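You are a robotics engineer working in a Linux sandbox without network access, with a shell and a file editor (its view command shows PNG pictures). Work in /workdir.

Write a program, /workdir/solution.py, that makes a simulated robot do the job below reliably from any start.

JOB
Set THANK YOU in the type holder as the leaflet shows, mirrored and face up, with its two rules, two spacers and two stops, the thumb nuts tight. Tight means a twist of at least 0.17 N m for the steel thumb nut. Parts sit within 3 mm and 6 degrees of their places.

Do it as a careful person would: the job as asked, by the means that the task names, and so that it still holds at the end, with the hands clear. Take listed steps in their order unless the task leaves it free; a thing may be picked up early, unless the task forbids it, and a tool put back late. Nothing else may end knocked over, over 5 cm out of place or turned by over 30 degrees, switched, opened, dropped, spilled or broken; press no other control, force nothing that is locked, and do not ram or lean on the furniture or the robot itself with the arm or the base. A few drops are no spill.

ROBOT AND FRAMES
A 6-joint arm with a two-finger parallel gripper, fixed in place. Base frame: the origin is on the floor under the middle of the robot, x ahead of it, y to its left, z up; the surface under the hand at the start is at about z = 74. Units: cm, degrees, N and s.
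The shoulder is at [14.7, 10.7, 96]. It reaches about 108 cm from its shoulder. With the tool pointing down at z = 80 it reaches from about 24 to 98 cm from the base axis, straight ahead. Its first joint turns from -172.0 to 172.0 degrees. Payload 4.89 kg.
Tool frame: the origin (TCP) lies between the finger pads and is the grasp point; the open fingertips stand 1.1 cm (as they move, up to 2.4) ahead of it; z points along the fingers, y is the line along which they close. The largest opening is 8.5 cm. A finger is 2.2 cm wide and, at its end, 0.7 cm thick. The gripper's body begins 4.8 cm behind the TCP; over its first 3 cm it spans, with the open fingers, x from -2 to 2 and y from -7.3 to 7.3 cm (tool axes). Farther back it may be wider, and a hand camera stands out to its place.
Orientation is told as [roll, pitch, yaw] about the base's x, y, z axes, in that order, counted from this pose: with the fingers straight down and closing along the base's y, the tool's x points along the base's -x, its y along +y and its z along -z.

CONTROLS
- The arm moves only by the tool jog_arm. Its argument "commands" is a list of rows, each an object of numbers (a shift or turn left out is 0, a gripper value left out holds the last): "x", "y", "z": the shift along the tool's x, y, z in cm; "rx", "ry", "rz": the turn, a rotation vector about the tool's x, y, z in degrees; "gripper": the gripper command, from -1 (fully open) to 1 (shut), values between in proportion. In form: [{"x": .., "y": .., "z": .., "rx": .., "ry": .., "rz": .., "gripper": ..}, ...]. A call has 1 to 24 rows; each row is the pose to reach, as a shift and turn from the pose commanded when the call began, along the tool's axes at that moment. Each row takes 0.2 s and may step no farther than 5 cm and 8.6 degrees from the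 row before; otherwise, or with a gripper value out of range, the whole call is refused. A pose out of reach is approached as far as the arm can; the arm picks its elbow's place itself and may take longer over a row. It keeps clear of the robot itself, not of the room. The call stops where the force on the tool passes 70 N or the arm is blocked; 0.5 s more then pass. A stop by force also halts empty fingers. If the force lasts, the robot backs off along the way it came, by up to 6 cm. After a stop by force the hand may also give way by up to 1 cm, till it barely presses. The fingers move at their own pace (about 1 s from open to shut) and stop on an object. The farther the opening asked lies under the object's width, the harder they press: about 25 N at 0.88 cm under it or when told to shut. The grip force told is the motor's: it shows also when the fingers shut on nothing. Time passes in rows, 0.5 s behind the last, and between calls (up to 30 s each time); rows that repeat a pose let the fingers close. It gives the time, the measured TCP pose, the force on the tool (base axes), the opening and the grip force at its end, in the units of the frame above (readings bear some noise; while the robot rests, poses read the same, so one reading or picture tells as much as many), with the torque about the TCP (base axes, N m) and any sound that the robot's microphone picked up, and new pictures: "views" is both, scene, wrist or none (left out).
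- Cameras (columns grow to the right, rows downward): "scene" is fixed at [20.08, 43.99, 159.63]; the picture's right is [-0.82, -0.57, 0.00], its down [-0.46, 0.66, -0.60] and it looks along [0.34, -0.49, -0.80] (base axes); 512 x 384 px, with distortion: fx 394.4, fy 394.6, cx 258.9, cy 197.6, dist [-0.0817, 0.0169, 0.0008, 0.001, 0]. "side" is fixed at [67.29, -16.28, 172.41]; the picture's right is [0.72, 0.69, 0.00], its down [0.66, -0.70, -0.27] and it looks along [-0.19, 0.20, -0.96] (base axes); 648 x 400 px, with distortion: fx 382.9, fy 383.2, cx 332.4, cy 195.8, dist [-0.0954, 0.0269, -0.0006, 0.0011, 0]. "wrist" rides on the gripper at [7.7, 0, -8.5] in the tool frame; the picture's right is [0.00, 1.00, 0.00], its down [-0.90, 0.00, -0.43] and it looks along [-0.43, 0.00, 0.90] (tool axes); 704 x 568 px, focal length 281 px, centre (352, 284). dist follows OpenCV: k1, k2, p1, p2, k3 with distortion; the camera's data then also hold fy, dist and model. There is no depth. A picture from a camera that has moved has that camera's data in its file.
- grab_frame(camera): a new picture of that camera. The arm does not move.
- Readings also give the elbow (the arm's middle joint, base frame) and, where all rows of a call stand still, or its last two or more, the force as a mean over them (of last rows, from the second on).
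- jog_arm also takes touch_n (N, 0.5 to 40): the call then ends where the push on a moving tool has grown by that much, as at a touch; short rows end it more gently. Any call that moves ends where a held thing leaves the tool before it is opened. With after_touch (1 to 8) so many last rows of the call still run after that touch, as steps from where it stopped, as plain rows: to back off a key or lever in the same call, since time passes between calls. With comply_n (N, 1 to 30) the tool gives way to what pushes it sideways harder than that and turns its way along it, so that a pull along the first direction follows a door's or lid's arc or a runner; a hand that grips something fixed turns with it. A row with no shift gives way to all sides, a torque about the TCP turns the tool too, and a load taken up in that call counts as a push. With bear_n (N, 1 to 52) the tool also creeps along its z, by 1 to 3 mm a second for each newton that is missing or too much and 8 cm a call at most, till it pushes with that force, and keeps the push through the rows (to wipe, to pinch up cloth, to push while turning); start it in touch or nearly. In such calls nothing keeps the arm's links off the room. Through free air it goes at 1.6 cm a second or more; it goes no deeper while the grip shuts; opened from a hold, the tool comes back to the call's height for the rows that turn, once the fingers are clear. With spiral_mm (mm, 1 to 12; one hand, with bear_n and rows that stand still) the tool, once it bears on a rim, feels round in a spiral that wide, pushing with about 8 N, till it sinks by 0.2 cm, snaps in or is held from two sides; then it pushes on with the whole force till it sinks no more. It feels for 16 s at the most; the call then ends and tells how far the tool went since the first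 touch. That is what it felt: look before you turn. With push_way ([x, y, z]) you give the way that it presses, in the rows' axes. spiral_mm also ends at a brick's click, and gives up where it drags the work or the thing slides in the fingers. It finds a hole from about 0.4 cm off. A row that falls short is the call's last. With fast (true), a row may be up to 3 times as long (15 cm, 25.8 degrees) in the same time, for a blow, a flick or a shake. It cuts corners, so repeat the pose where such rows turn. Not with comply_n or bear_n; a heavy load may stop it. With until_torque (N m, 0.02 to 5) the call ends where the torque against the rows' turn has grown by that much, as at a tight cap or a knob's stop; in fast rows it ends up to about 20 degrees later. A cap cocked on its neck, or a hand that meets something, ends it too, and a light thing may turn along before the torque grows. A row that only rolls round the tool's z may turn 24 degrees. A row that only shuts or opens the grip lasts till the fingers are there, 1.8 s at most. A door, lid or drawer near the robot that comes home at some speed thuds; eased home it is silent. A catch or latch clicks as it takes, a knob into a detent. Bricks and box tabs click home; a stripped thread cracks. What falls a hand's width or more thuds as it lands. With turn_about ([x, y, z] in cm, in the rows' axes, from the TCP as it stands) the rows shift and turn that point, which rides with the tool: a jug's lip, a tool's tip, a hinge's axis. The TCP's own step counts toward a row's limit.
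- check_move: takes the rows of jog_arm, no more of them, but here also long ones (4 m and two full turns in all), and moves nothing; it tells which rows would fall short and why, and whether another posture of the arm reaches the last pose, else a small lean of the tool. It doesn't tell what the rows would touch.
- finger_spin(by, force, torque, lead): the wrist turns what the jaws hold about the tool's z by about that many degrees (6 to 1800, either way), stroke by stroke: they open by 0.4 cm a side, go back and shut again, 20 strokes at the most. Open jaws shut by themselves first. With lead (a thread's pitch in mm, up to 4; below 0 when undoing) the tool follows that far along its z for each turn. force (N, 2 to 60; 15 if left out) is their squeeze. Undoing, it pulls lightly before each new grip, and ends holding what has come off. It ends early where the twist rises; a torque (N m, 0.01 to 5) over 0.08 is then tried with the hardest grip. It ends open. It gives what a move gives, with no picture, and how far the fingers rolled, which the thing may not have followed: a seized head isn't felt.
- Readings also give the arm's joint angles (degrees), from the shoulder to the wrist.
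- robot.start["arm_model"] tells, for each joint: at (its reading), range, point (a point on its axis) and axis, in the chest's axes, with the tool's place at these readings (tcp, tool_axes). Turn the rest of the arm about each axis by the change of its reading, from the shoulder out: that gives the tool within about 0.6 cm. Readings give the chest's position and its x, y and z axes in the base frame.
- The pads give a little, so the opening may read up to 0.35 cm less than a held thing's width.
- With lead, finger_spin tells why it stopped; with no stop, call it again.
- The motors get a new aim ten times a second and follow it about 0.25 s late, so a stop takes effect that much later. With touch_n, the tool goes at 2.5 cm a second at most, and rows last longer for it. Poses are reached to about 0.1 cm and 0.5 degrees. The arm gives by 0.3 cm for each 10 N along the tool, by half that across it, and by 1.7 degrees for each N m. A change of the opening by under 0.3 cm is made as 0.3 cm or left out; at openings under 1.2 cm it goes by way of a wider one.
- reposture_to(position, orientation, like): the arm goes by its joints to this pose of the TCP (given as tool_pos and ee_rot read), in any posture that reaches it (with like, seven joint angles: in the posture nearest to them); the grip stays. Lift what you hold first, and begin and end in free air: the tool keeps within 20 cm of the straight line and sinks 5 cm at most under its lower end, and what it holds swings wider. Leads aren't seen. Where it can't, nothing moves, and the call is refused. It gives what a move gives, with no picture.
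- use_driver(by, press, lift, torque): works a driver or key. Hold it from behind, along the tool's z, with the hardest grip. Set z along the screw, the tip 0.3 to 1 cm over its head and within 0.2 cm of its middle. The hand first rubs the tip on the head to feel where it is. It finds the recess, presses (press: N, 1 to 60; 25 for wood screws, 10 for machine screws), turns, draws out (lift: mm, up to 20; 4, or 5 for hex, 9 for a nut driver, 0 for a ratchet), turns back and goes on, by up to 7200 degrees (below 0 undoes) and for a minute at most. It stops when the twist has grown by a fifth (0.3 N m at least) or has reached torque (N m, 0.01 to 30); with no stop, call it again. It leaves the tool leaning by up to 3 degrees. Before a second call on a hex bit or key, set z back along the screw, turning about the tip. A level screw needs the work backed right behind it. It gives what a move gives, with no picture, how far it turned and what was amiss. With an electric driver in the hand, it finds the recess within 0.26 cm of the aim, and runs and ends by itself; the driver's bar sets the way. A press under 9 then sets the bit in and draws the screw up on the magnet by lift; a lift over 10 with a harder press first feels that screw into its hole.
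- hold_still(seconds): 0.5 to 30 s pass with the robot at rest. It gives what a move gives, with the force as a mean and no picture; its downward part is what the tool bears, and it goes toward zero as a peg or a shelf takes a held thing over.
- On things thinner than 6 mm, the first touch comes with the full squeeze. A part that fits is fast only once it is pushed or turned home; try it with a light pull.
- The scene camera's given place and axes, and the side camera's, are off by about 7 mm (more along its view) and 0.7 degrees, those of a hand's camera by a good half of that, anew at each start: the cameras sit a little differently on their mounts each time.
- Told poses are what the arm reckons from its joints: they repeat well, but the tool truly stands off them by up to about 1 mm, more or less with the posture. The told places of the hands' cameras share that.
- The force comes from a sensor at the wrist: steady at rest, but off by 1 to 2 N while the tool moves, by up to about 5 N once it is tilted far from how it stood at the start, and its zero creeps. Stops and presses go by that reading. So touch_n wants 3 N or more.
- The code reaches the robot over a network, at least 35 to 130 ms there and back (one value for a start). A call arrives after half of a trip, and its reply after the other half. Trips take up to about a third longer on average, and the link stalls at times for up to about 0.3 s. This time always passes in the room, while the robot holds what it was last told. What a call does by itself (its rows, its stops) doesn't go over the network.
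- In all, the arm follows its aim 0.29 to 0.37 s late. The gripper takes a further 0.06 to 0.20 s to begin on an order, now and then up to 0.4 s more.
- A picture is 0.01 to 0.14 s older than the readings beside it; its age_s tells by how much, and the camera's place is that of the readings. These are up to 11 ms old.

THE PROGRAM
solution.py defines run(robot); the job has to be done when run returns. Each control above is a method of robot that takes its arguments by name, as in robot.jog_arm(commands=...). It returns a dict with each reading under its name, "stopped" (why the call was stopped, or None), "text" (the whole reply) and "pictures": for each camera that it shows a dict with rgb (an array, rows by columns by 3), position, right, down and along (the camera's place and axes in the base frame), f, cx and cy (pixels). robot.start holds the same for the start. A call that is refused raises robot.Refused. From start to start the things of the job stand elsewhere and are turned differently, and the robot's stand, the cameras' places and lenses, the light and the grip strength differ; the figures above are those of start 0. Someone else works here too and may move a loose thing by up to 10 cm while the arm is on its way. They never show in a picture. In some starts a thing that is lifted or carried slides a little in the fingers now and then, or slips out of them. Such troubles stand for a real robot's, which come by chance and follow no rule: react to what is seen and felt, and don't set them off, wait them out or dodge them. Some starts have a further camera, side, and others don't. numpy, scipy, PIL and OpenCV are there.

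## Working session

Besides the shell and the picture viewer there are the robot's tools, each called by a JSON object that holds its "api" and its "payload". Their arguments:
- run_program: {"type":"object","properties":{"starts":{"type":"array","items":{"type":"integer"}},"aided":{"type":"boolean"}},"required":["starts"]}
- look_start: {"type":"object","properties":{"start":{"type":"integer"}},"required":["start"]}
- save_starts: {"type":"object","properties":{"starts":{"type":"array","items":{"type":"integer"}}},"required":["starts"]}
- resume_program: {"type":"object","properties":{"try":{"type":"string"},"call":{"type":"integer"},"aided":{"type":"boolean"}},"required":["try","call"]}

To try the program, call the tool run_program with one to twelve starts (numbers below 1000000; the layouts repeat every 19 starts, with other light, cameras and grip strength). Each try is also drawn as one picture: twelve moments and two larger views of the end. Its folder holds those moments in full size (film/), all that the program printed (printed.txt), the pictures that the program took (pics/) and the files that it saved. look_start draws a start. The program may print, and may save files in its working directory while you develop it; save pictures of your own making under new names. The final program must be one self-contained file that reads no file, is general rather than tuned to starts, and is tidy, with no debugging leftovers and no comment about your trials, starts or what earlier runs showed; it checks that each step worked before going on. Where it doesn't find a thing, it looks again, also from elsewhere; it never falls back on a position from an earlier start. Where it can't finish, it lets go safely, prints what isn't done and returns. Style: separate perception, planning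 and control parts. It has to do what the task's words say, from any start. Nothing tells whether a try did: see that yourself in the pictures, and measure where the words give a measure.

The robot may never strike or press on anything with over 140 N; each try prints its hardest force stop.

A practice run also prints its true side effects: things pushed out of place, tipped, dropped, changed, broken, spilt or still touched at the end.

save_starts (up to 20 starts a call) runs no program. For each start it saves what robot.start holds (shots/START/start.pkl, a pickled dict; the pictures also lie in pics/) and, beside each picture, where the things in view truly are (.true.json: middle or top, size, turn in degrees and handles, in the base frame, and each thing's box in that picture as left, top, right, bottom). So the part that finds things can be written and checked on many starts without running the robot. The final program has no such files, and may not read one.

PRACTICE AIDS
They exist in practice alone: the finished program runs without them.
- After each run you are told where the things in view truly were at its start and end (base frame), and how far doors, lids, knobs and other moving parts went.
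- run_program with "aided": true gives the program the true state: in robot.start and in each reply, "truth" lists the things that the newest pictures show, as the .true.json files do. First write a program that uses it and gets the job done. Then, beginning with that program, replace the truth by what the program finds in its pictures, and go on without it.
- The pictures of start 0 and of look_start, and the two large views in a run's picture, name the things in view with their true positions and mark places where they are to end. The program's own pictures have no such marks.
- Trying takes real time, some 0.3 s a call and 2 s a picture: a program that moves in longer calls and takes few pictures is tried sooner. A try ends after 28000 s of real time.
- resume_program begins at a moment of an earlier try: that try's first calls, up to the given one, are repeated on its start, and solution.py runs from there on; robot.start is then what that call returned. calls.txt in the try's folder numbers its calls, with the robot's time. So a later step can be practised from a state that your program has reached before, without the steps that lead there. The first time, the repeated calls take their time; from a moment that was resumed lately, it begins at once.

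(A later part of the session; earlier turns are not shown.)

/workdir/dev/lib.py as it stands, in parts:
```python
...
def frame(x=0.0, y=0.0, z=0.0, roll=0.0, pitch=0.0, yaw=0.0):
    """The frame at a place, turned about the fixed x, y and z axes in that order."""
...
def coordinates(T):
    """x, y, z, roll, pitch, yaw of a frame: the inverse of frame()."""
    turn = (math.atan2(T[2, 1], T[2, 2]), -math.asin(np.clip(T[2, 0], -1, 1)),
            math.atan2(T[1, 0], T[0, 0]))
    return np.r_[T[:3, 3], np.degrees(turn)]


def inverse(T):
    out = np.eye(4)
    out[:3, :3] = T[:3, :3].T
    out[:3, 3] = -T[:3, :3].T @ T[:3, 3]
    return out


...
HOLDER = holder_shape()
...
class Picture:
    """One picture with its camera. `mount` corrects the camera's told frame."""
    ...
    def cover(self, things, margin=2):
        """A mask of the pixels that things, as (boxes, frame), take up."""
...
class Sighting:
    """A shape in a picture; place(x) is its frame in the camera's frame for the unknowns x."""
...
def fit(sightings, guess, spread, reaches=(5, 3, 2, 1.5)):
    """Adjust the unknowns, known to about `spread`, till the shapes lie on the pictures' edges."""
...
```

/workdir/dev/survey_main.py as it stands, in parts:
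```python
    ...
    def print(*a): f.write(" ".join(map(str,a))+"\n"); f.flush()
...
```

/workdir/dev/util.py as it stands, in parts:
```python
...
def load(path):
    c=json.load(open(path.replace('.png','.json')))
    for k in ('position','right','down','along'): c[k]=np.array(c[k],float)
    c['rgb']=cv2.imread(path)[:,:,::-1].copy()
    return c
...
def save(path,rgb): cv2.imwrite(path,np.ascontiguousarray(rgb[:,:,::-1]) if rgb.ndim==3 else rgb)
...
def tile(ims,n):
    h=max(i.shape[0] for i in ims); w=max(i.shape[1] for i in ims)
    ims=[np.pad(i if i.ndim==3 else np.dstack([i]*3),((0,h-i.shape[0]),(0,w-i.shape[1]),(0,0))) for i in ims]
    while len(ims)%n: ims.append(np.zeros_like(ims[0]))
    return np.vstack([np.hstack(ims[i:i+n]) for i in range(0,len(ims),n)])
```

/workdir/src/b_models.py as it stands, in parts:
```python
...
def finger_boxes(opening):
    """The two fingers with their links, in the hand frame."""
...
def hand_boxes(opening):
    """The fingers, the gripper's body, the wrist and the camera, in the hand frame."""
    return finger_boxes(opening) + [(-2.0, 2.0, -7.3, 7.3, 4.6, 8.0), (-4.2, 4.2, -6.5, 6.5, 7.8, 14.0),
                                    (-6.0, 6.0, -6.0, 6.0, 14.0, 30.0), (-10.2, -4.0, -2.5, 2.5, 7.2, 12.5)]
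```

{"api": "run_program", "payload": {"starts": [1,2,4,5,6,8,10,11,13,17], "aided": true}}

```text
start 1: the program ran to its end; ended at 33 s after 22 calls; force stops 0; side effects: none; picture: runs/007_start1/film.png
truly, at the start (base frame, cm): brass letter t middle [72.9, -4.8, 75.2], turned 114.0 degrees; brass letter h middle [51.3, 20.7, 75.2], turned 123.0 degrees; brass letter a middle [44.9, 34.3, 75.2], turned -62.0 degrees; brass letter n middle [72.9, 19.0, 75.2], turned -101.0 degrees; brass letter k middle [71.7, 12.0, 75.2], turned 117.0 degrees; blank spacer middle [70.0, -19.6, 75.0], turned 20.0 degrees; brass letter y middle [56.9, 27.3, 75.2], turned -91.0 degrees; brass letter o middle [46.6, -4.8, 75.2], turned 116.0 degrees; brass letter u middle [43.8, 21.1, 75.2], turned 147.0 degrees; blank spacer middle [84.7, -28.0, 75.0], turned 122.0 degrees; brass rule middle [39.5, -17.9, 75.2], turned 104.0 degrees; line stop middle [50.0, -17.9, 75.0], turned 26.0 degrees; brass rule middle [44.6, 4.6, 75.2], turned -120.0 degrees; line stop middle [62.1, -20.7, 75.0], turned 62.0 degrees; steel thumb nut middle [70.5, -36.0, 74.6], turned -150.0 degrees; steel thumb nut middle [47.5, -11.5, 74.6], turned -103.0 degrees
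truly, at the end (base frame, cm): brass letter t middle [72.9, -4.8, 75.2], turned 114.0 degrees; brass letter h middle [51.3, 20.7, 75.2], turned 123.0 degrees; brass letter a middle [44.9, 34.3, 75.2], turned -62.0 degrees; brass letter n middle [72.9, 19.0, 75.2], turned -101.0 degrees; brass letter k middle [71.7, 12.0, 75.2], turned 117.0 degrees; blank spacer middle [70.0, -19.6, 75.0], turned 20.0 degrees; brass letter y middle [56.9, 27.3, 75.2], turned -91.0 degrees; brass letter o middle [46.6, -4.8, 75.2], turned 116.0 degrees; brass letter u middle [43.8, 21.1, 75.2], turned 147.0 degrees; blank spacer middle [84.7, -28.0, 75.0], turned 122.0 degrees; brass rule middle [39.5, -17.9, 75.2], turned 104.0 degrees; line stop middle [50.0, -17.9, 75.0], turned 26.0 degrees; brass rule middle [44.6, 4.6, 75.2], turned -120.0 degrees; line stop middle [62.1, -20.7, 75.0], turned 62.0 degrees; steel thumb nut middle [70.5, -36.0, 74.6], turned -150.0 degrees; steel thumb nut middle [47.5, -11.5, 74.6], turned -103.0 degrees

start 2: the program ran to its end; ended at 33 s after 22 calls; force stops 0; side effects: none; picture: runs/007_start2/film.png
truly, at the start (base frame, cm): brass letter t middle [86.7, 2.2, 75.2], turned 103.0 degrees; brass letter h middle [84.5, -5.6, 75.2], turned 2.0 degrees; brass letter a middle [80.8, 7.3, 75.2], turned -129.0 degrees; brass letter n middle [92.3, 3.3, 75.2], turned 67.0 degrees; brass letter k middle [69.7, 9.8, 75.2], turned 135.0 degrees; blank spacer middle [69.1, -44.7, 75.0], turned 150.0 degrees; brass letter y middle [59.5, -8.1, 75.2], turned 142.0 degrees; brass letter o middle [76.0, 12.8, 75.2], turned 87.0 degrees; brass letter u middle [78.0, -3.6, 75.2], turned -118.0 degrees; blank spacer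 middle [79.9, -35.7, 75.0], turned 102.0 degrees; brass rule middle [59.5, -20.0, 75.2], turned -15.0 degrees; line stop middle [64.6, -36.4, 75.0], turned -100.0 degrees; brass rule middle [77.6, -51.0, 75.2], turned -128.0 degrees; line stop middle [60.5, -26.0, 75.0], turned 32.0 degrees; steel thumb nut middle [73.0, -63.2, 74.6], turned -37.0 degrees; steel thumb nut middle [70.7, -39.4, 74.6], turned -14.0 degrees
truly, at the end (base frame, cm): brass letter t middle [86.7, 2.2, 75.2], turned 103.0 degrees; brass letter h middle [84.5, -5.6, 75.2], turned 2.0 degrees; brass letter a middle [80.8, 7.3, 75.2], turned -129.0 degrees; brass letter n middle [92.3, 3.3, 75.2], turned 67.0 degrees; brass letter k middle [69.7, 9.8, 75.2], turned 135.0 degrees; blank spacer middle [69.1, -44.7, 75.0], turned 150.0 degrees; brass letter y middle [59.5, -8.1, 75.2], turned 142.0 degrees; brass letter o middle [76.0, 12.8, 75.2], turned 87.0 degrees; brass letter u middle [78.0, -3.6, 75.2], turned -118.0 degrees; blank spacer middle [79.9, -35.7, 75.0], turned 102.0 degrees; brass rule middle [59.5, -20.0, 75.2], turned -15.0 degrees; line stop middle [64.6, -36.4, 75.0], turned -100.0 degrees; brass rule middle [77.6, -51.0, 75.2], turned -128.0 degrees; line stop middle [60.5, -26.0, 75.0], turned 32.0 degrees; steel thumb nut middle [73.0, -63.2, 74.6], turned -37.0 degrees; steel thumb nut middle [70.7, -39.4, 74.6], turned -14.0 degrees

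start 4: the program ran to its end; ended at 32 s after 22 calls; force stops 0; side effects: none; picture: runs/007_start4/film.png
truly, at the start (base frame, cm): brass letter t middle [54.1, 23.2, 75.2], turned -159.0 degrees; brass letter h middle [57.2, 32.7, 75.2], turned 155.0 degrees; brass letter a middle [82.1, 9.3, 75.2], turned -74.0 degrees; brass letter n middle [71.4, 46.9, 75.2], turned -97.0 degrees; brass letter k middle [60.6, 21.8, 75.2], turned 43.0 degrees; blank spacer middle [60.9, 2.2, 75.0], turned -149.0 degrees; brass letter y middle [68.8, 33.7, 75.2], turned 73.0 degrees; brass letter o middle [69.5, 21.6, 75.2], turned -136.0 degrees; brass letter u middle [82.6, 17.8, 75.2], turned -161.0 degrees; blank spacer middle [72.4, -7.5, 75.0], turned 20.0 degrees; brass rule middle [46.0, -1.7, 75.2], turned -121.0 degrees; line stop middle [78.4, -13.3, 75.0], turned 105.0 degrees; brass rule middle [67.1, -21.2, 75.2], turned -42.0 degrees; line stop middle [86.5, -27.5, 75.0], turned 65.0 degrees; steel thumb nut middle [61.4, -6.1, 74.6], turned -172.0 degrees; steel thumb nut middle [77.3, -25.7, 74.6], turned -80.0 degrees
truly, at the end (base frame, cm): brass letter t middle [54.1, 23.2, 75.2], turned -159.0 degrees; brass letter h middle [57.2, 32.7, 75.2], turned 155.0 degrees; brass letter a middle [82.1, 9.3, 75.2], turned -74.0 degrees; brass letter n middle [71.4, 46.9, 75.2], turned -97.0 degrees; brass letter k middle [60.6, 21.8, 75.2], turned 43.0 degrees; blank spacer middle [60.9, 2.2, 75.0], turned -149.0 degrees; brass letter y middle [68.8, 33.7, 75.2], turned 73.0 degrees; brass letter o middle [69.5, 21.6, 75.2], turned -136.0 degrees; brass letter u middle [82.6, 17.8, 75.2], turned -161.0 degrees; blank spacer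 middle [72.4, -7.5, 75.0], turned 20.0 degrees; brass rule middle [46.0, -1.7, 75.2], turned -121.0 degrees; line stop middle [78.4, -13.3, 75.0], turned 105.0 degrees; brass rule middle [67.1, -21.2, 75.2], turned -42.0 degrees; line stop middle [86.5, -27.5, 75.0], turned 65.0 degrees; steel thumb nut middle [61.4, -6.1, 74.6], turned -172.0 degrees; steel thumb nut middle [77.3, -25.7, 74.6], turned -80.0 degrees

start 5: the program ran to its end; ended at 33 s after 22 calls; force stops 0; side effects: none; picture: runs/007_start5/film.png
truly, at the start (base frame, cm): brass letter t middle [67.0, 33.0, 75.2], turned -14.0 degrees; brass letter h middle [68.6, 26.0, 75.2], turned 10.0 degrees; brass letter a middle [52.7, 42.3, 75.2], turned -109.0 degrees; brass letter n middle [67.3, 40.3, 75.2], turned -34.0 degrees; brass letter k middle [41.1, 19.0, 75.2], turned -133.0 degrees; blank spacer middle [71.1, -13.4, 75.0], turned 33.0 degrees; brass letter y middle [76.2, 35.1, 75.2], turned 147.0 degrees; brass letter o middle [48.4, 13.5, 75.2], turned -175.0 degrees; brass letter u middle [46.2, 20.0, 75.2], turned 33.0 degrees; blank spacer middle [59.5, -27.2, 75.0], turned 67.0 degrees; brass rule middle [55.3, 17.3, 75.2], turned -113.0 degrees; line stop middle [60.1, -9.1, 75.0], turned 84.0 degrees; brass rule middle [71.9, -24.3, 75.2], turned -145.0 degrees; line stop middle [49.5, -10.8, 75.0], turned 125.0 degrees; steel thumb nut middle [87.5, -25.0, 74.6], turned -76.0 degrees; steel thumb nut middle [68.3, -7.9, 74.6], turned 35.0 degrees
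truly, at the end (base frame, cm): brass letter t middle [67.0, 33.0, 75.2], turned -14.0 degrees; brass letter h middle [68.6, 26.0, 75.2], turned 10.0 degrees; brass letter a middle [52.7, 42.3, 75.2], turned -109.0 degrees; brass letter n middle [67.3, 40.3, 75.2], turned -34.0 degrees; brass letter k middle [41.1, 19.0, 75.2], turned -133.0 degrees; blank spacer middle [71.1, -13.4, 75.0], turned 33.0 degrees; brass letter y middle [76.2, 35.1, 75.2], turned 147.0 degrees; brass letter o middle [48.4, 13.5, 75.2], turned -175.0 degrees; brass letter u middle [46.2, 20.0, 75.2], turned 33.0 degrees; blank spacer middle [59.5, -27.2, 75.0], turned 67.0 degrees; brass rule middle [55.3, 17.3, 75.2], turned -113.0 degrees; line stop middle [60.1, -9.1, 75.0], turned 84.0 degrees; brass rule middle [71.9, -24.3, 75.2], turned -145.0 degrees; line stop middle [49.5, -10.8, 75.0], turned 125.0 degrees; steel thumb nut middle [87.5, -25.0, 74.6], turned -76.0 degrees; steel thumb nut middle [68.3, -7.9, 74.6], turned 35.0 degrees

start 6: the program ran to its end; ended at 31 s after 22 calls; force stops 0; side effects: none; picture: runs/007_start6/film.png
truly, at the start (base frame, cm): brass letter t middle [71.4, 14.4, 75.2], turned 65.0 degrees; brass letter h middle [79.2, 15.6, 75.2], turned 58.0 degrees; brass letter a middle [57.7, 1.7, 75.2], turned -166.0 degrees; brass letter n middle [53.3, -1.0, 75.2], turned -4.0 degrees; brass letter k middle [80.0, 6.5, 75.2], turned -40.0 degrees; blank spacer middle [69.7, -36.7, 75.0], turned 150.0 degrees; brass letter y middle [63.7, 29.1, 75.2], turned -64.0 degrees; brass letter o middle [77.2, -21.3, 75.2], turned -138.0 degrees; brass letter u middle [86.8, 20.7, 75.2], turned -62.0 degrees; blank spacer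 middle [70.0, -23.2, 75.0], turned -41.0 degrees; brass rule middle [57.4, -17.3, 75.2], turned 90.0 degrees; line stop middle [87.8, -34.1, 75.0], turned 4.0 degrees; brass rule middle [71.7, -47.5, 75.2], turned 159.0 degrees; line stop middle [75.1, -30.8, 75.0], turned -114.0 degrees; steel thumb nut middle [86.2, -49.7, 74.6], turned 136.0 degrees; steel thumb nut middle [69.1, -29.1, 74.6], turned -51.0 degrees
truly, at the end (base frame, cm): brass letter t middle [71.4, 14.4, 75.2], turned 65.0 degrees; brass letter h middle [79.2, 15.6, 75.2], turned 58.0 degrees; brass letter a middle [57.7, 1.7, 75.2], turned -166.0 degrees; brass letter n middle [53.3, -1.0, 75.2], turned -4.0 degrees; brass letter k middle [80.0, 6.5, 75.2], turned -40.0 degrees; blank spacer middle [69.7, -36.7, 75.0], turned 150.0 degrees; brass letter y middle [63.7, 29.1, 75.2], turned -64.0 degrees; brass letter o middle [77.2, -21.3, 75.2], turned -138.0 degrees; brass letter u middle [86.8, 20.7, 75.2], turned -62.0 degrees; blank spacer middle [70.0, -23.2, 75.0], turned -41.0 degrees; brass rule middle [57.4, -17.3, 75.2], turned 90.0 degrees; line stop middle [87.8, -34.1, 75.0], turned 4.0 degrees; brass rule middle [71.7, -47.5, 75.2], turned 159.0 degrees; line stop middle [75.1, -30.8, 75.0], turned -114.0 degrees; steel thumb nut middle [86.2, -49.7, 74.6], turned 136.0 degrees; steel thumb nut middle [69.1, -29.1, 74.6], turned -51.0 degrees

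start 8: the program ran to its end; ended at 31 s after 22 calls; force stops 0; side effects: none; picture: runs/007_start8/film.png
truly, at the start (base frame, cm): brass letter t middle [66.0, -23.2, 75.2], turned -2.0 degrees; brass letter h middle [70.6, 13.3, 75.2], turned 55.0 degrees; brass letter a middle [68.4, 7.0, 75.2], turned -107.0 degrees; brass letter n middle [80.1, 28.1, 75.2], turned 90.0 degrees; brass letter k middle [92.6, 17.7, 75.2], turned 24.0 degrees; blank spacer middle [84.8, -34.5, 75.0], turned -42.0 degrees; brass letter y middle [70.8, 22.1, 75.2], turned -146.0 degrees; brass letter o middle [58.2, 12.4, 75.2], turned 180.0 degrees; brass letter u middle [61.5, -24.3, 75.2], turned 129.0 degrees; blank spacer middle [94.3, -44.9, 75.0], turned -128.0 degrees; brass rule middle [72.4, -38.2, 75.2], turned 12.0 degrees; line stop middle [75.0, -29.8, 75.0], turned -3.0 degrees; brass rule middle [55.9, 4.1, 75.2], turned -124.0 degrees; line stop middle [51.7, -14.9, 75.0], turned -159.0 degrees; steel thumb nut middle [82.5, -25.8, 74.6], turned -132.0 degrees; steel thumb nut middle [84.3, -16.8, 74.6], turned 98.0 degrees
truly, at the end (base frame, cm): brass letter t middle [66.0, -23.2, 75.2], turned -2.0 degrees; brass letter h middle [70.6, 13.3, 75.2], turned 55.0 degrees; brass letter a middle [68.4, 7.0, 75.2], turned -107.0 degrees; brass letter n middle [80.1, 28.1, 75.2], turned 90.0 degrees; brass letter k middle [92.6, 17.7, 75.2], turned 24.0 degrees; blank spacer middle [84.8, -34.5, 75.0], turned -42.0 degrees; brass letter y middle [70.8, 22.1, 75.2], turned -146.0 degrees; brass letter o middle [58.2, 12.4, 75.2], turned 180.0 degrees; brass letter u middle [61.5, -24.3, 75.2], turned 129.0 degrees; blank spacer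 middle [94.3, -44.9, 75.0], turned -128.0 degrees; brass rule middle [72.4, -38.2, 75.2], turned 12.0 degrees; line stop middle [75.0, -29.8, 75.0], turned -3.0 degrees; brass rule middle [55.9, 4.1, 75.2], turned -124.0 degrees; line stop middle [51.7, -14.9, 75.0], turned -159.0 degrees; steel thumb nut middle [82.5, -25.8, 74.6], turned -132.0 degrees; steel thumb nut middle [84.3, -16.8, 74.6], turned 98.0 degrees

start 10: the program ran to its end; ended at 33 s after 22 calls; force stops 0; side effects: none; picture: runs/007_start10/film.png
truly, at the start (base frame, cm): brass letter t middle [67.1, 13.1, 75.2], turned 18.0 degrees; brass letter h middle [60.8, -12.9, 75.2], turned -113.0 degrees; brass letter a middle [57.2, 39.1, 75.2], turned 136.0 degrees; brass letter n middle [59.4, 17.8, 75.2], turned 11.0 degrees; brass letter k middle [38.1, 23.6, 75.2], turned -19.0 degrees; blank spacer middle [56.8, -22.4, 75.0], turned 153.0 degrees; brass letter y middle [65.9, 26.9, 75.2], turned -163.0 degrees; brass letter o middle [50.5, 18.3, 75.2], turned 118.0 degrees; brass letter u middle [73.3, 5.8, 75.2], turned -63.0 degrees; blank spacer middle [51.2, -10.1, 75.0], turned -32.0 degrees; brass rule middle [76.1, -25.0, 75.2], turned 151.0 degrees; line stop middle [72.6, 12.2, 75.0], turned 90.0 degrees; brass rule middle [38.2, -18.6, 75.2], turned -56.0 degrees; line stop middle [46.7, 6.7, 75.0], turned -92.0 degrees; steel thumb nut middle [70.1, -36.8, 74.6], turned 29.0 degrees; steel thumb nut middle [51.8, -19.0, 74.6], turned 38.0 degrees
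truly, at the end (base frame, cm): brass letter t middle [67.1, 13.1, 75.2], turned 18.0 degrees; brass letter h middle [60.8, -12.9, 75.2], turned -113.0 degrees; brass letter a middle [57.2, 39.1, 75.2], turned 136.0 degrees; brass letter n middle [59.4, 17.8, 75.2], turned 11.0 degrees; brass letter k middle [38.1, 23.6, 75.2], turned -19.0 degrees; blank spacer middle [56.8, -22.4, 75.0], turned 153.0 degrees; brass letter y middle [65.9, 26.9, 75.2], turned -163.0 degrees; brass letter o middle [50.5, 18.3, 75.2], turned 118.0 degrees; brass letter u middle [73.3, 5.8, 75.2], turned -63.0 degrees; blank spacer middle [51.2, -10.1, 75.0], turned -32.0 degrees; brass rule middle [76.1, -25.0, 75.2], turned 151.0 degrees; line stop middle [72.6, 12.2, 75.0], turned 90.0 degrees; brass rule middle [38.2, -18.6, 75.2], turned -56.0 degrees; line stop middle [46.7, 6.7, 75.0], turned -92.0 degrees; steel thumb nut middle [70.1, -36.8, 74.6], turned 29.0 degrees; steel thumb nut middle [51.8, -19.0, 74.6], turned 38.0 degrees

start 11: the program ran to its end; ended at 33 s after 22 calls; force stops 0; side effects: none; picture: runs/007_start11/film.png
truly, at the start (base frame, cm): brass letter t middle [68.3, 23.3, 75.2], turned -67.0 degrees; brass letter h middle [82.1, 20.8, 75.2], turned 69.0 degrees; brass letter a middle [57.3, 12.3, 75.2], turned 41.0 degrees; brass letter n middle [58.9, 6.1, 75.2], turned 48.0 degrees; brass letter k middle [64.0, 29.7, 75.2], turned 101.0 degrees; blank spacer middle [49.1, 8.1, 75.0], turned -161.0 degrees; brass letter y middle [50.1, 18.5, 75.2], turned -81.0 degrees; brass letter o middle [65.8, -9.4, 75.2], turned -131.0 degrees; brass letter u middle [59.4, 21.4, 75.2], turned -32.0 degrees; blank spacer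 middle [61.1, -4.8, 75.0], turned 114.0 degrees; brass rule middle [56.2, -21.7, 75.2], turned 103.0 degrees; line stop middle [85.3, -28.7, 75.0], turned 161.0 degrees; brass rule middle [81.0, -8.8, 75.2], turned 59.0 degrees; line stop middle [91.2, -21.8, 75.0], turned 117.0 degrees; steel thumb nut middle [60.6, 1.0, 74.6], turned -77.0 degrees; steel thumb nut middle [83.5, 12.0, 74.6], turned -71.0 degrees
truly, at the end (base frame, cm): brass letter t middle [68.3, 23.3, 75.2], turned -67.0 degrees; brass letter h middle [82.1, 20.8, 75.2], turned 69.0 degrees; brass letter a middle [57.3, 12.3, 75.2], turned 41.0 degrees; brass letter n middle [58.9, 6.1, 75.2], turned 48.0 degrees; brass letter k middle [64.0, 29.7, 75.2], turned 101.0 degrees; blank spacer middle [49.1, 8.1, 75.0], turned -161.0 degrees; brass letter y middle [50.1, 18.5, 75.2], turned -81.0 degrees; brass letter o middle [65.8, -9.4, 75.2], turned -131.0 degrees; brass letter u middle [59.4, 21.4, 75.2], turned -32.0 degrees; blank spacer middle [61.1, -4.8, 75.0], turned 114.0 degrees; brass rule middle [56.2, -21.7, 75.2], turned 103.0 degrees; line stop middle [85.3, -28.7, 75.0], turned 161.0 degrees; brass rule middle [81.0, -8.8, 75.2], turned 59.0 degrees; line stop middle [91.2, -21.8, 75.0], turned 117.0 degrees; steel thumb nut middle [60.6, 1.0, 74.6], turned -77.0 degrees; steel thumb nut middle [83.5, 12.0, 74.6], turned -71.0 degrees

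start 13: the program ran to its end; ended at 32 s after 22 calls; force stops 0; side effects: none; picture: runs/007_start13/film.png
truly, at the start (base frame, cm): brass letter t middle [78.8, 36.0, 75.2], turned 57.0 degrees; brass letter h middle [74.3, 30.6, 75.2], turned -113.0 degrees; brass letter a middle [52.0, 12.1, 75.2], turned 147.0 degrees; brass letter n middle [54.4, 22.0, 75.2], turned 81.0 degrees; brass letter k middle [60.8, 17.9, 75.2], turned 113.0 degrees; blank spacer middle [82.1, 11.9, 75.0], turned 64.0 degrees; brass letter y middle [87.7, 41.8, 75.2], turned 139.0 degrees; brass letter o middle [55.6, 2.9, 75.2], turned 148.0 degrees; brass letter u middle [81.1, 42.5, 75.2], turned 136.0 degrees; blank spacer middle [57.6, 9.3, 75.0], turned -132.0 degrees; brass rule middle [81.5, -11.1, 75.2], turned 93.0 degrees; line stop middle [91.9, -24.3, 75.0], turned 171.0 degrees; brass rule middle [70.5, -6.6, 75.2], turned -178.0 degrees; line stop middle [66.8, -11.9, 75.0], turned 14.0 degrees; steel thumb nut middle [56.7, -17.7, 74.6], turned -71.0 degrees; steel thumb nut middle [72.1, -22.5, 74.6], turned -2.0 degrees
truly, at the end (base frame, cm): brass letter t middle [78.8, 36.0, 75.2], turned 57.0 degrees; brass letter h middle [74.3, 30.6, 75.2], turned -113.0 degrees; brass letter a middle [52.0, 12.1, 75.2], turned 147.0 degrees; brass letter n middle [54.4, 22.0, 75.2], turned 81.0 degrees; brass letter k middle [60.8, 17.9, 75.2], turned 113.0 degrees; blank spacer middle [82.1, 11.9, 75.0], turned 64.0 degrees; brass letter y middle [87.7, 41.8, 75.2], turned 139.0 degrees; brass letter o middle [55.6, 2.9, 75.2], turned 148.0 degrees; brass letter u middle [81.1, 42.5, 75.2], turned 136.0 degrees; blank spacer middle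 [57.6, 9.3, 75.0], turned -132.0 degrees; brass rule middle [81.5, -11.1, 75.2], turned 93.0 degrees; line stop middle [91.9, -24.3, 75.0], turned 171.0 degrees; brass rule middle [70.5, -6.6, 75.2], turned -178.0 degrees; line stop middle [66.8, -11.9, 75.0], turned 14.0 degrees; steel thumb nut middle [56.7, -17.7, 74.6], turned -71.0 degrees; steel thumb nut middle [72.1, -22.5, 74.6], turned -2.0 degrees

start 17: the program ran to its end; ended at 32 s after 22 calls; force stops 0; side effects: none; picture: runs/007_start17/film.png
truly, at the start (base frame, cm): brass letter t middle [78.1, -38.0, 75.2], turned -140.0 degrees; brass letter h middle [59.5, -11.9, 75.2], turned 175.0 degrees; brass letter a middle [88.5, -14.2, 75.2], turned 26.0 degrees; brass letter n middle [83.1, -34.6, 75.2], turned 42.0 degrees; brass letter k middle [83.5, -24.7, 75.2], turned 3.0 degrees; blank spacer middle [58.1, -18.0, 75.0], turned 116.0 degrees; brass letter y middle [90.8, -23.7, 75.2], turned -75.0 degrees; brass letter o middle [81.2, -6.7, 75.2], turned 118.0 degrees; brass letter u middle [58.8, -1.6, 75.2], turned -175.0 degrees; blank spacer middle [48.5, -41.3, 75.0], turned -82.0 degrees; brass rule middle [40.4, -31.6, 75.2], turned -93.0 degrees; line stop middle [59.8, -61.4, 75.0], turned 136.0 degrees; brass rule middle [54.8, -25.5, 75.2], turned -36.0 degrees; line stop middle [53.4, -47.4, 75.0], turned -70.0 degrees; steel thumb nut middle [49.0, -52.3, 74.6], turned -104.0 degrees; steel thumb nut middle [51.7, -69.8, 74.6], turned 100.0 degrees
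truly, at the end (base frame, cm): brass letter t middle [78.1, -38.0, 75.2], turned -140.0 degrees; brass letter h middle [59.5, -11.9, 75.2], turned 175.0 degrees; brass letter a middle [88.5, -14.2, 75.2], turned 26.0 degrees; brass letter n middle [83.1, -34.6, 75.2], turned 42.0 degrees; brass letter k middle [83.5, -24.7, 75.2], turned 3.0 degrees; blank spacer middle [58.1, -18.0, 75.0], turned 116.0 degrees; brass letter y middle [90.8, -23.7, 75.2], turned -75.0 degrees; brass letter o middle [81.2, -6.7, 75.2], turned 118.0 degrees; brass letter u middle [58.8, -1.6, 75.2], turned -175.0 degrees; blank spacer middle [48.5, -41.3, 75.0], turned -82.0 degrees; brass rule middle [40.4, -31.6, 75.2], turned -93.0 degrees; line stop middle [59.8, -61.4, 75.0], turned 136.0 degrees; brass rule middle [54.8, -25.5, 75.2], turned -36.0 degrees; line stop middle [53.4, -47.4, 75.0], turned -70.0 degrees; steel thumb nut middle [49.0, -52.3, 74.6], turned -104.0 degrees; steel thumb nut middle [51.7, -69.8, 74.6], turned 100.0 degrees
```

```bash
cd /workdir; grep CAL runs/007*/log.txt
```

```text
runs/007_start1/log.txt:CAL [-0.071 -0.419  0.114 -0.064  0.136 -0.044] [ 62.067  -6.63   74.07    0.     -0.    -89.734] 0.9292508917954816
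runs/007_start10/log.txt:CAL [ 0.286 -0.388  0.48  -0.12  -0.167 -0.159] [ 62.01   -6.64   74.005   0.     -0.    -90.011] 0.8962465669819957
runs/007_start11/log.txt:CAL [ 0.043  0.165  0.707 -0.521  0.194  0.049] [ 72.041  -1.64   74.093   0.     -0.    -89.729] 0.9111480865224626
runs/007_start13/log.txt:CAL [-0.13  -0.338  0.342 -0.009  0.257 -0.367] [ 72.03   -1.638  74.019   0.     -0.    -89.59 ] 0.9000300210147103
runs/007_start17/log.txt:CAL [ 0.436 -0.022  0.152  0.124  0.049 -0.214] [  60.315  -41.463   74.093    0.      -0.    -135.215] 0.9177529484792054
runs/007_start2/log.txt:CAL [-0.124 -0.277 -0.299 -0.143 -0.251  0.292] [ 77.125 -31.533  74.142   0.     -0.    -89.76 ] 0.9171898355754858
runs/007_start4/log.txt:CAL [ 0.264 -0.119 -0.831 -0.12   0.11  -0.281] [ 72.028  -1.618  74.123   0.     -0.    -90.026] 0.908540471637986
runs/007_start5/log.txt:CAL [ 0.17  -0.189  0.887 -0.216 -0.173  0.006] [ 67.013  -1.622  74.055   0.     -0.    -89.863] 0.8438381937911571
runs/007_start6/log.txt:CAL [ 0.324  0.087  0.188 -0.235  0.023 -0.184] [ 72.113 -16.559  74.07    0.     -0.    -89.865] 0.9540736080528468
runs/007_start8/log.txt:CAL [-0.085 -0.16   0.168  0.037 -0.324 -0.252] [ 71.994 -16.684  74.016   0.     -0.    -89.948] 0.9486869906429218
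```

```bash
cd /workdir && cat > dev/mk.sh <<'EOF'
#!/bin/bash
cd /workdir; cat src/[a-h]_*.py > dev/lib.py
EOF
chmod +x dev/mk.sh; dev/mk.sh; cat > dev/data.py <<'EOF'
import sys,time,pickle,json,glob; sys.path.insert(0,'/workdir/dev')
from lib import *
from util import save,tile
np.set_printoptions(suppress=True,precision=3,linewidth=170)
def truth(i):
    T={}
    for c in ['scene','wrist','side']:
        for t in json.load(open(f'/workdir/shots/{i%19}/pics/000_{c}.true.json'))['things']: T[(t['name'],tuple(t['centre']))]=t
    return [(n.split()[-1].upper() if 'letter' in n else n.split()[-1],np.array(t['centre']),t['yaw']) for (n,_),t in T.items()]
def mkpic(d,mount):
    t=d['told']; p=Picture(dict(rgb=d['rgb'],f=d['f'],cx=352,cy=284,right=t[:3,0],down=t[:3,1],along=t[:3,2],position=t[:3,3]),mount)
    p.hand,p.opening=d['hand'],d['opening']; p.hidden=p.cover([(finger_boxes(p.opening)+hand_boxes(p.opening)[8:10],p.hand)],3); return p
def survey(i):
    L=pickle.load(open(glob.glob(f'/workdir/runs/00[57]_start{i}/log.pkl')[0],'rb'))
    return L['H'],L['mount'],[mkpic(d,L['mount']) for d in L['pics']]
STARTS=[0,1,2,4,5,6,8,10,11,13,15,17]
EOF
cat > dev/t_cal.py <<'EOF'
from data import *
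for i in STARTS:
    H,m,P=survey(i); t=time.time()
    def holder(x): return frame(x[6],x[7],x[8],yaw=x[9])
    S=[Sighting(p,HOLDER,lambda x,p=p: inverse(p.told@frame(*x[:6]))@holder(x)) for p in P]
    r=fit(S,np.r_[coordinates(m),coordinates(H)[[0,1,2,5]]],[.5]*6+[2,2,.5,5],(3,2,1.5,1.5))
    print(i,r.x,round(r.support,2),round(time.time()-t,1))
    L=pickle.load(open(glob.glob(f'/workdir/runs/00[57]_start{i}/log.pkl')[0],'rb')); L['H']=holder(r.x); L['mount']=frame(*r.x[:6]); pickle.dump(L,open(glob.glob(f'/workdir/runs/00[57]_start{i}/log.pkl')[0],'wb'))
H,m,P=survey(0)
def ov(p): 
    im=p.rgb.copy(); im[p.hidden>0,0]+=70; return cv2.resize(im,None,fx=.75,fy=.75,interpolation=cv2.INTER_AREA)
save('pics/t.png',tile([ov(p) for p in P[5:]],3))
EOF
python3 dev/t_cal.py
```

```text
0 [  0.251   0.489  -0.184  -0.039  -0.326   0.123  62.044  -6.586  74.07  -89.949] 0.93 0.7
1 [ -0.081  -0.408   0.135  -0.017   0.087   0.205  62.03   -6.623  74.075 -89.967] 0.94 0.8
2 [ -0.148  -0.274  -0.291  -0.126  -0.237   0.458  77.103 -31.529  74.14  -89.902] 0.93 0.8
4 [  0.204  -0.065  -0.816   0.007   0.254  -0.249  72.036  -1.606  74.138 -89.978] 0.92 1.0
5 [  0.167  -0.183   0.902  -0.189  -0.201   0.123  66.997  -1.615  74.058 -89.965] 0.86 0.8
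6 [  0.29    0.14    0.208  -0.107   0.078  -0.069  72.106 -16.542  74.098 -89.902] 0.95 0.7
8 [ -0.105  -0.149   0.189   0.077  -0.316  -0.127  71.978 -16.685  74.02  -90.039] 0.94 0.7
10 [  0.277  -0.336   0.515   0.033  -0.155  -0.114  62.006  -6.636  74.008 -90.027] 0.91 0.8
11 [  0.061   0.169   0.716  -0.5     0.077   0.232  72.009  -1.638  74.096 -89.943] 0.92 0.7
13 [ -0.132  -0.275   0.353   0.15    0.151  -0.005  71.973  -1.637  74.035 -89.966] 0.9 0.8
15 [ -0.332  -0.052  -0.522   0.217  -0.249   0.056  48.47   67.446  74.099 -44.949] 0.9 0.8
17 [   0.443   -0.019    0.17     0.155    0.081   -0.382   60.333  -41.48    74.094 -135.036] 0.94 0.7
```

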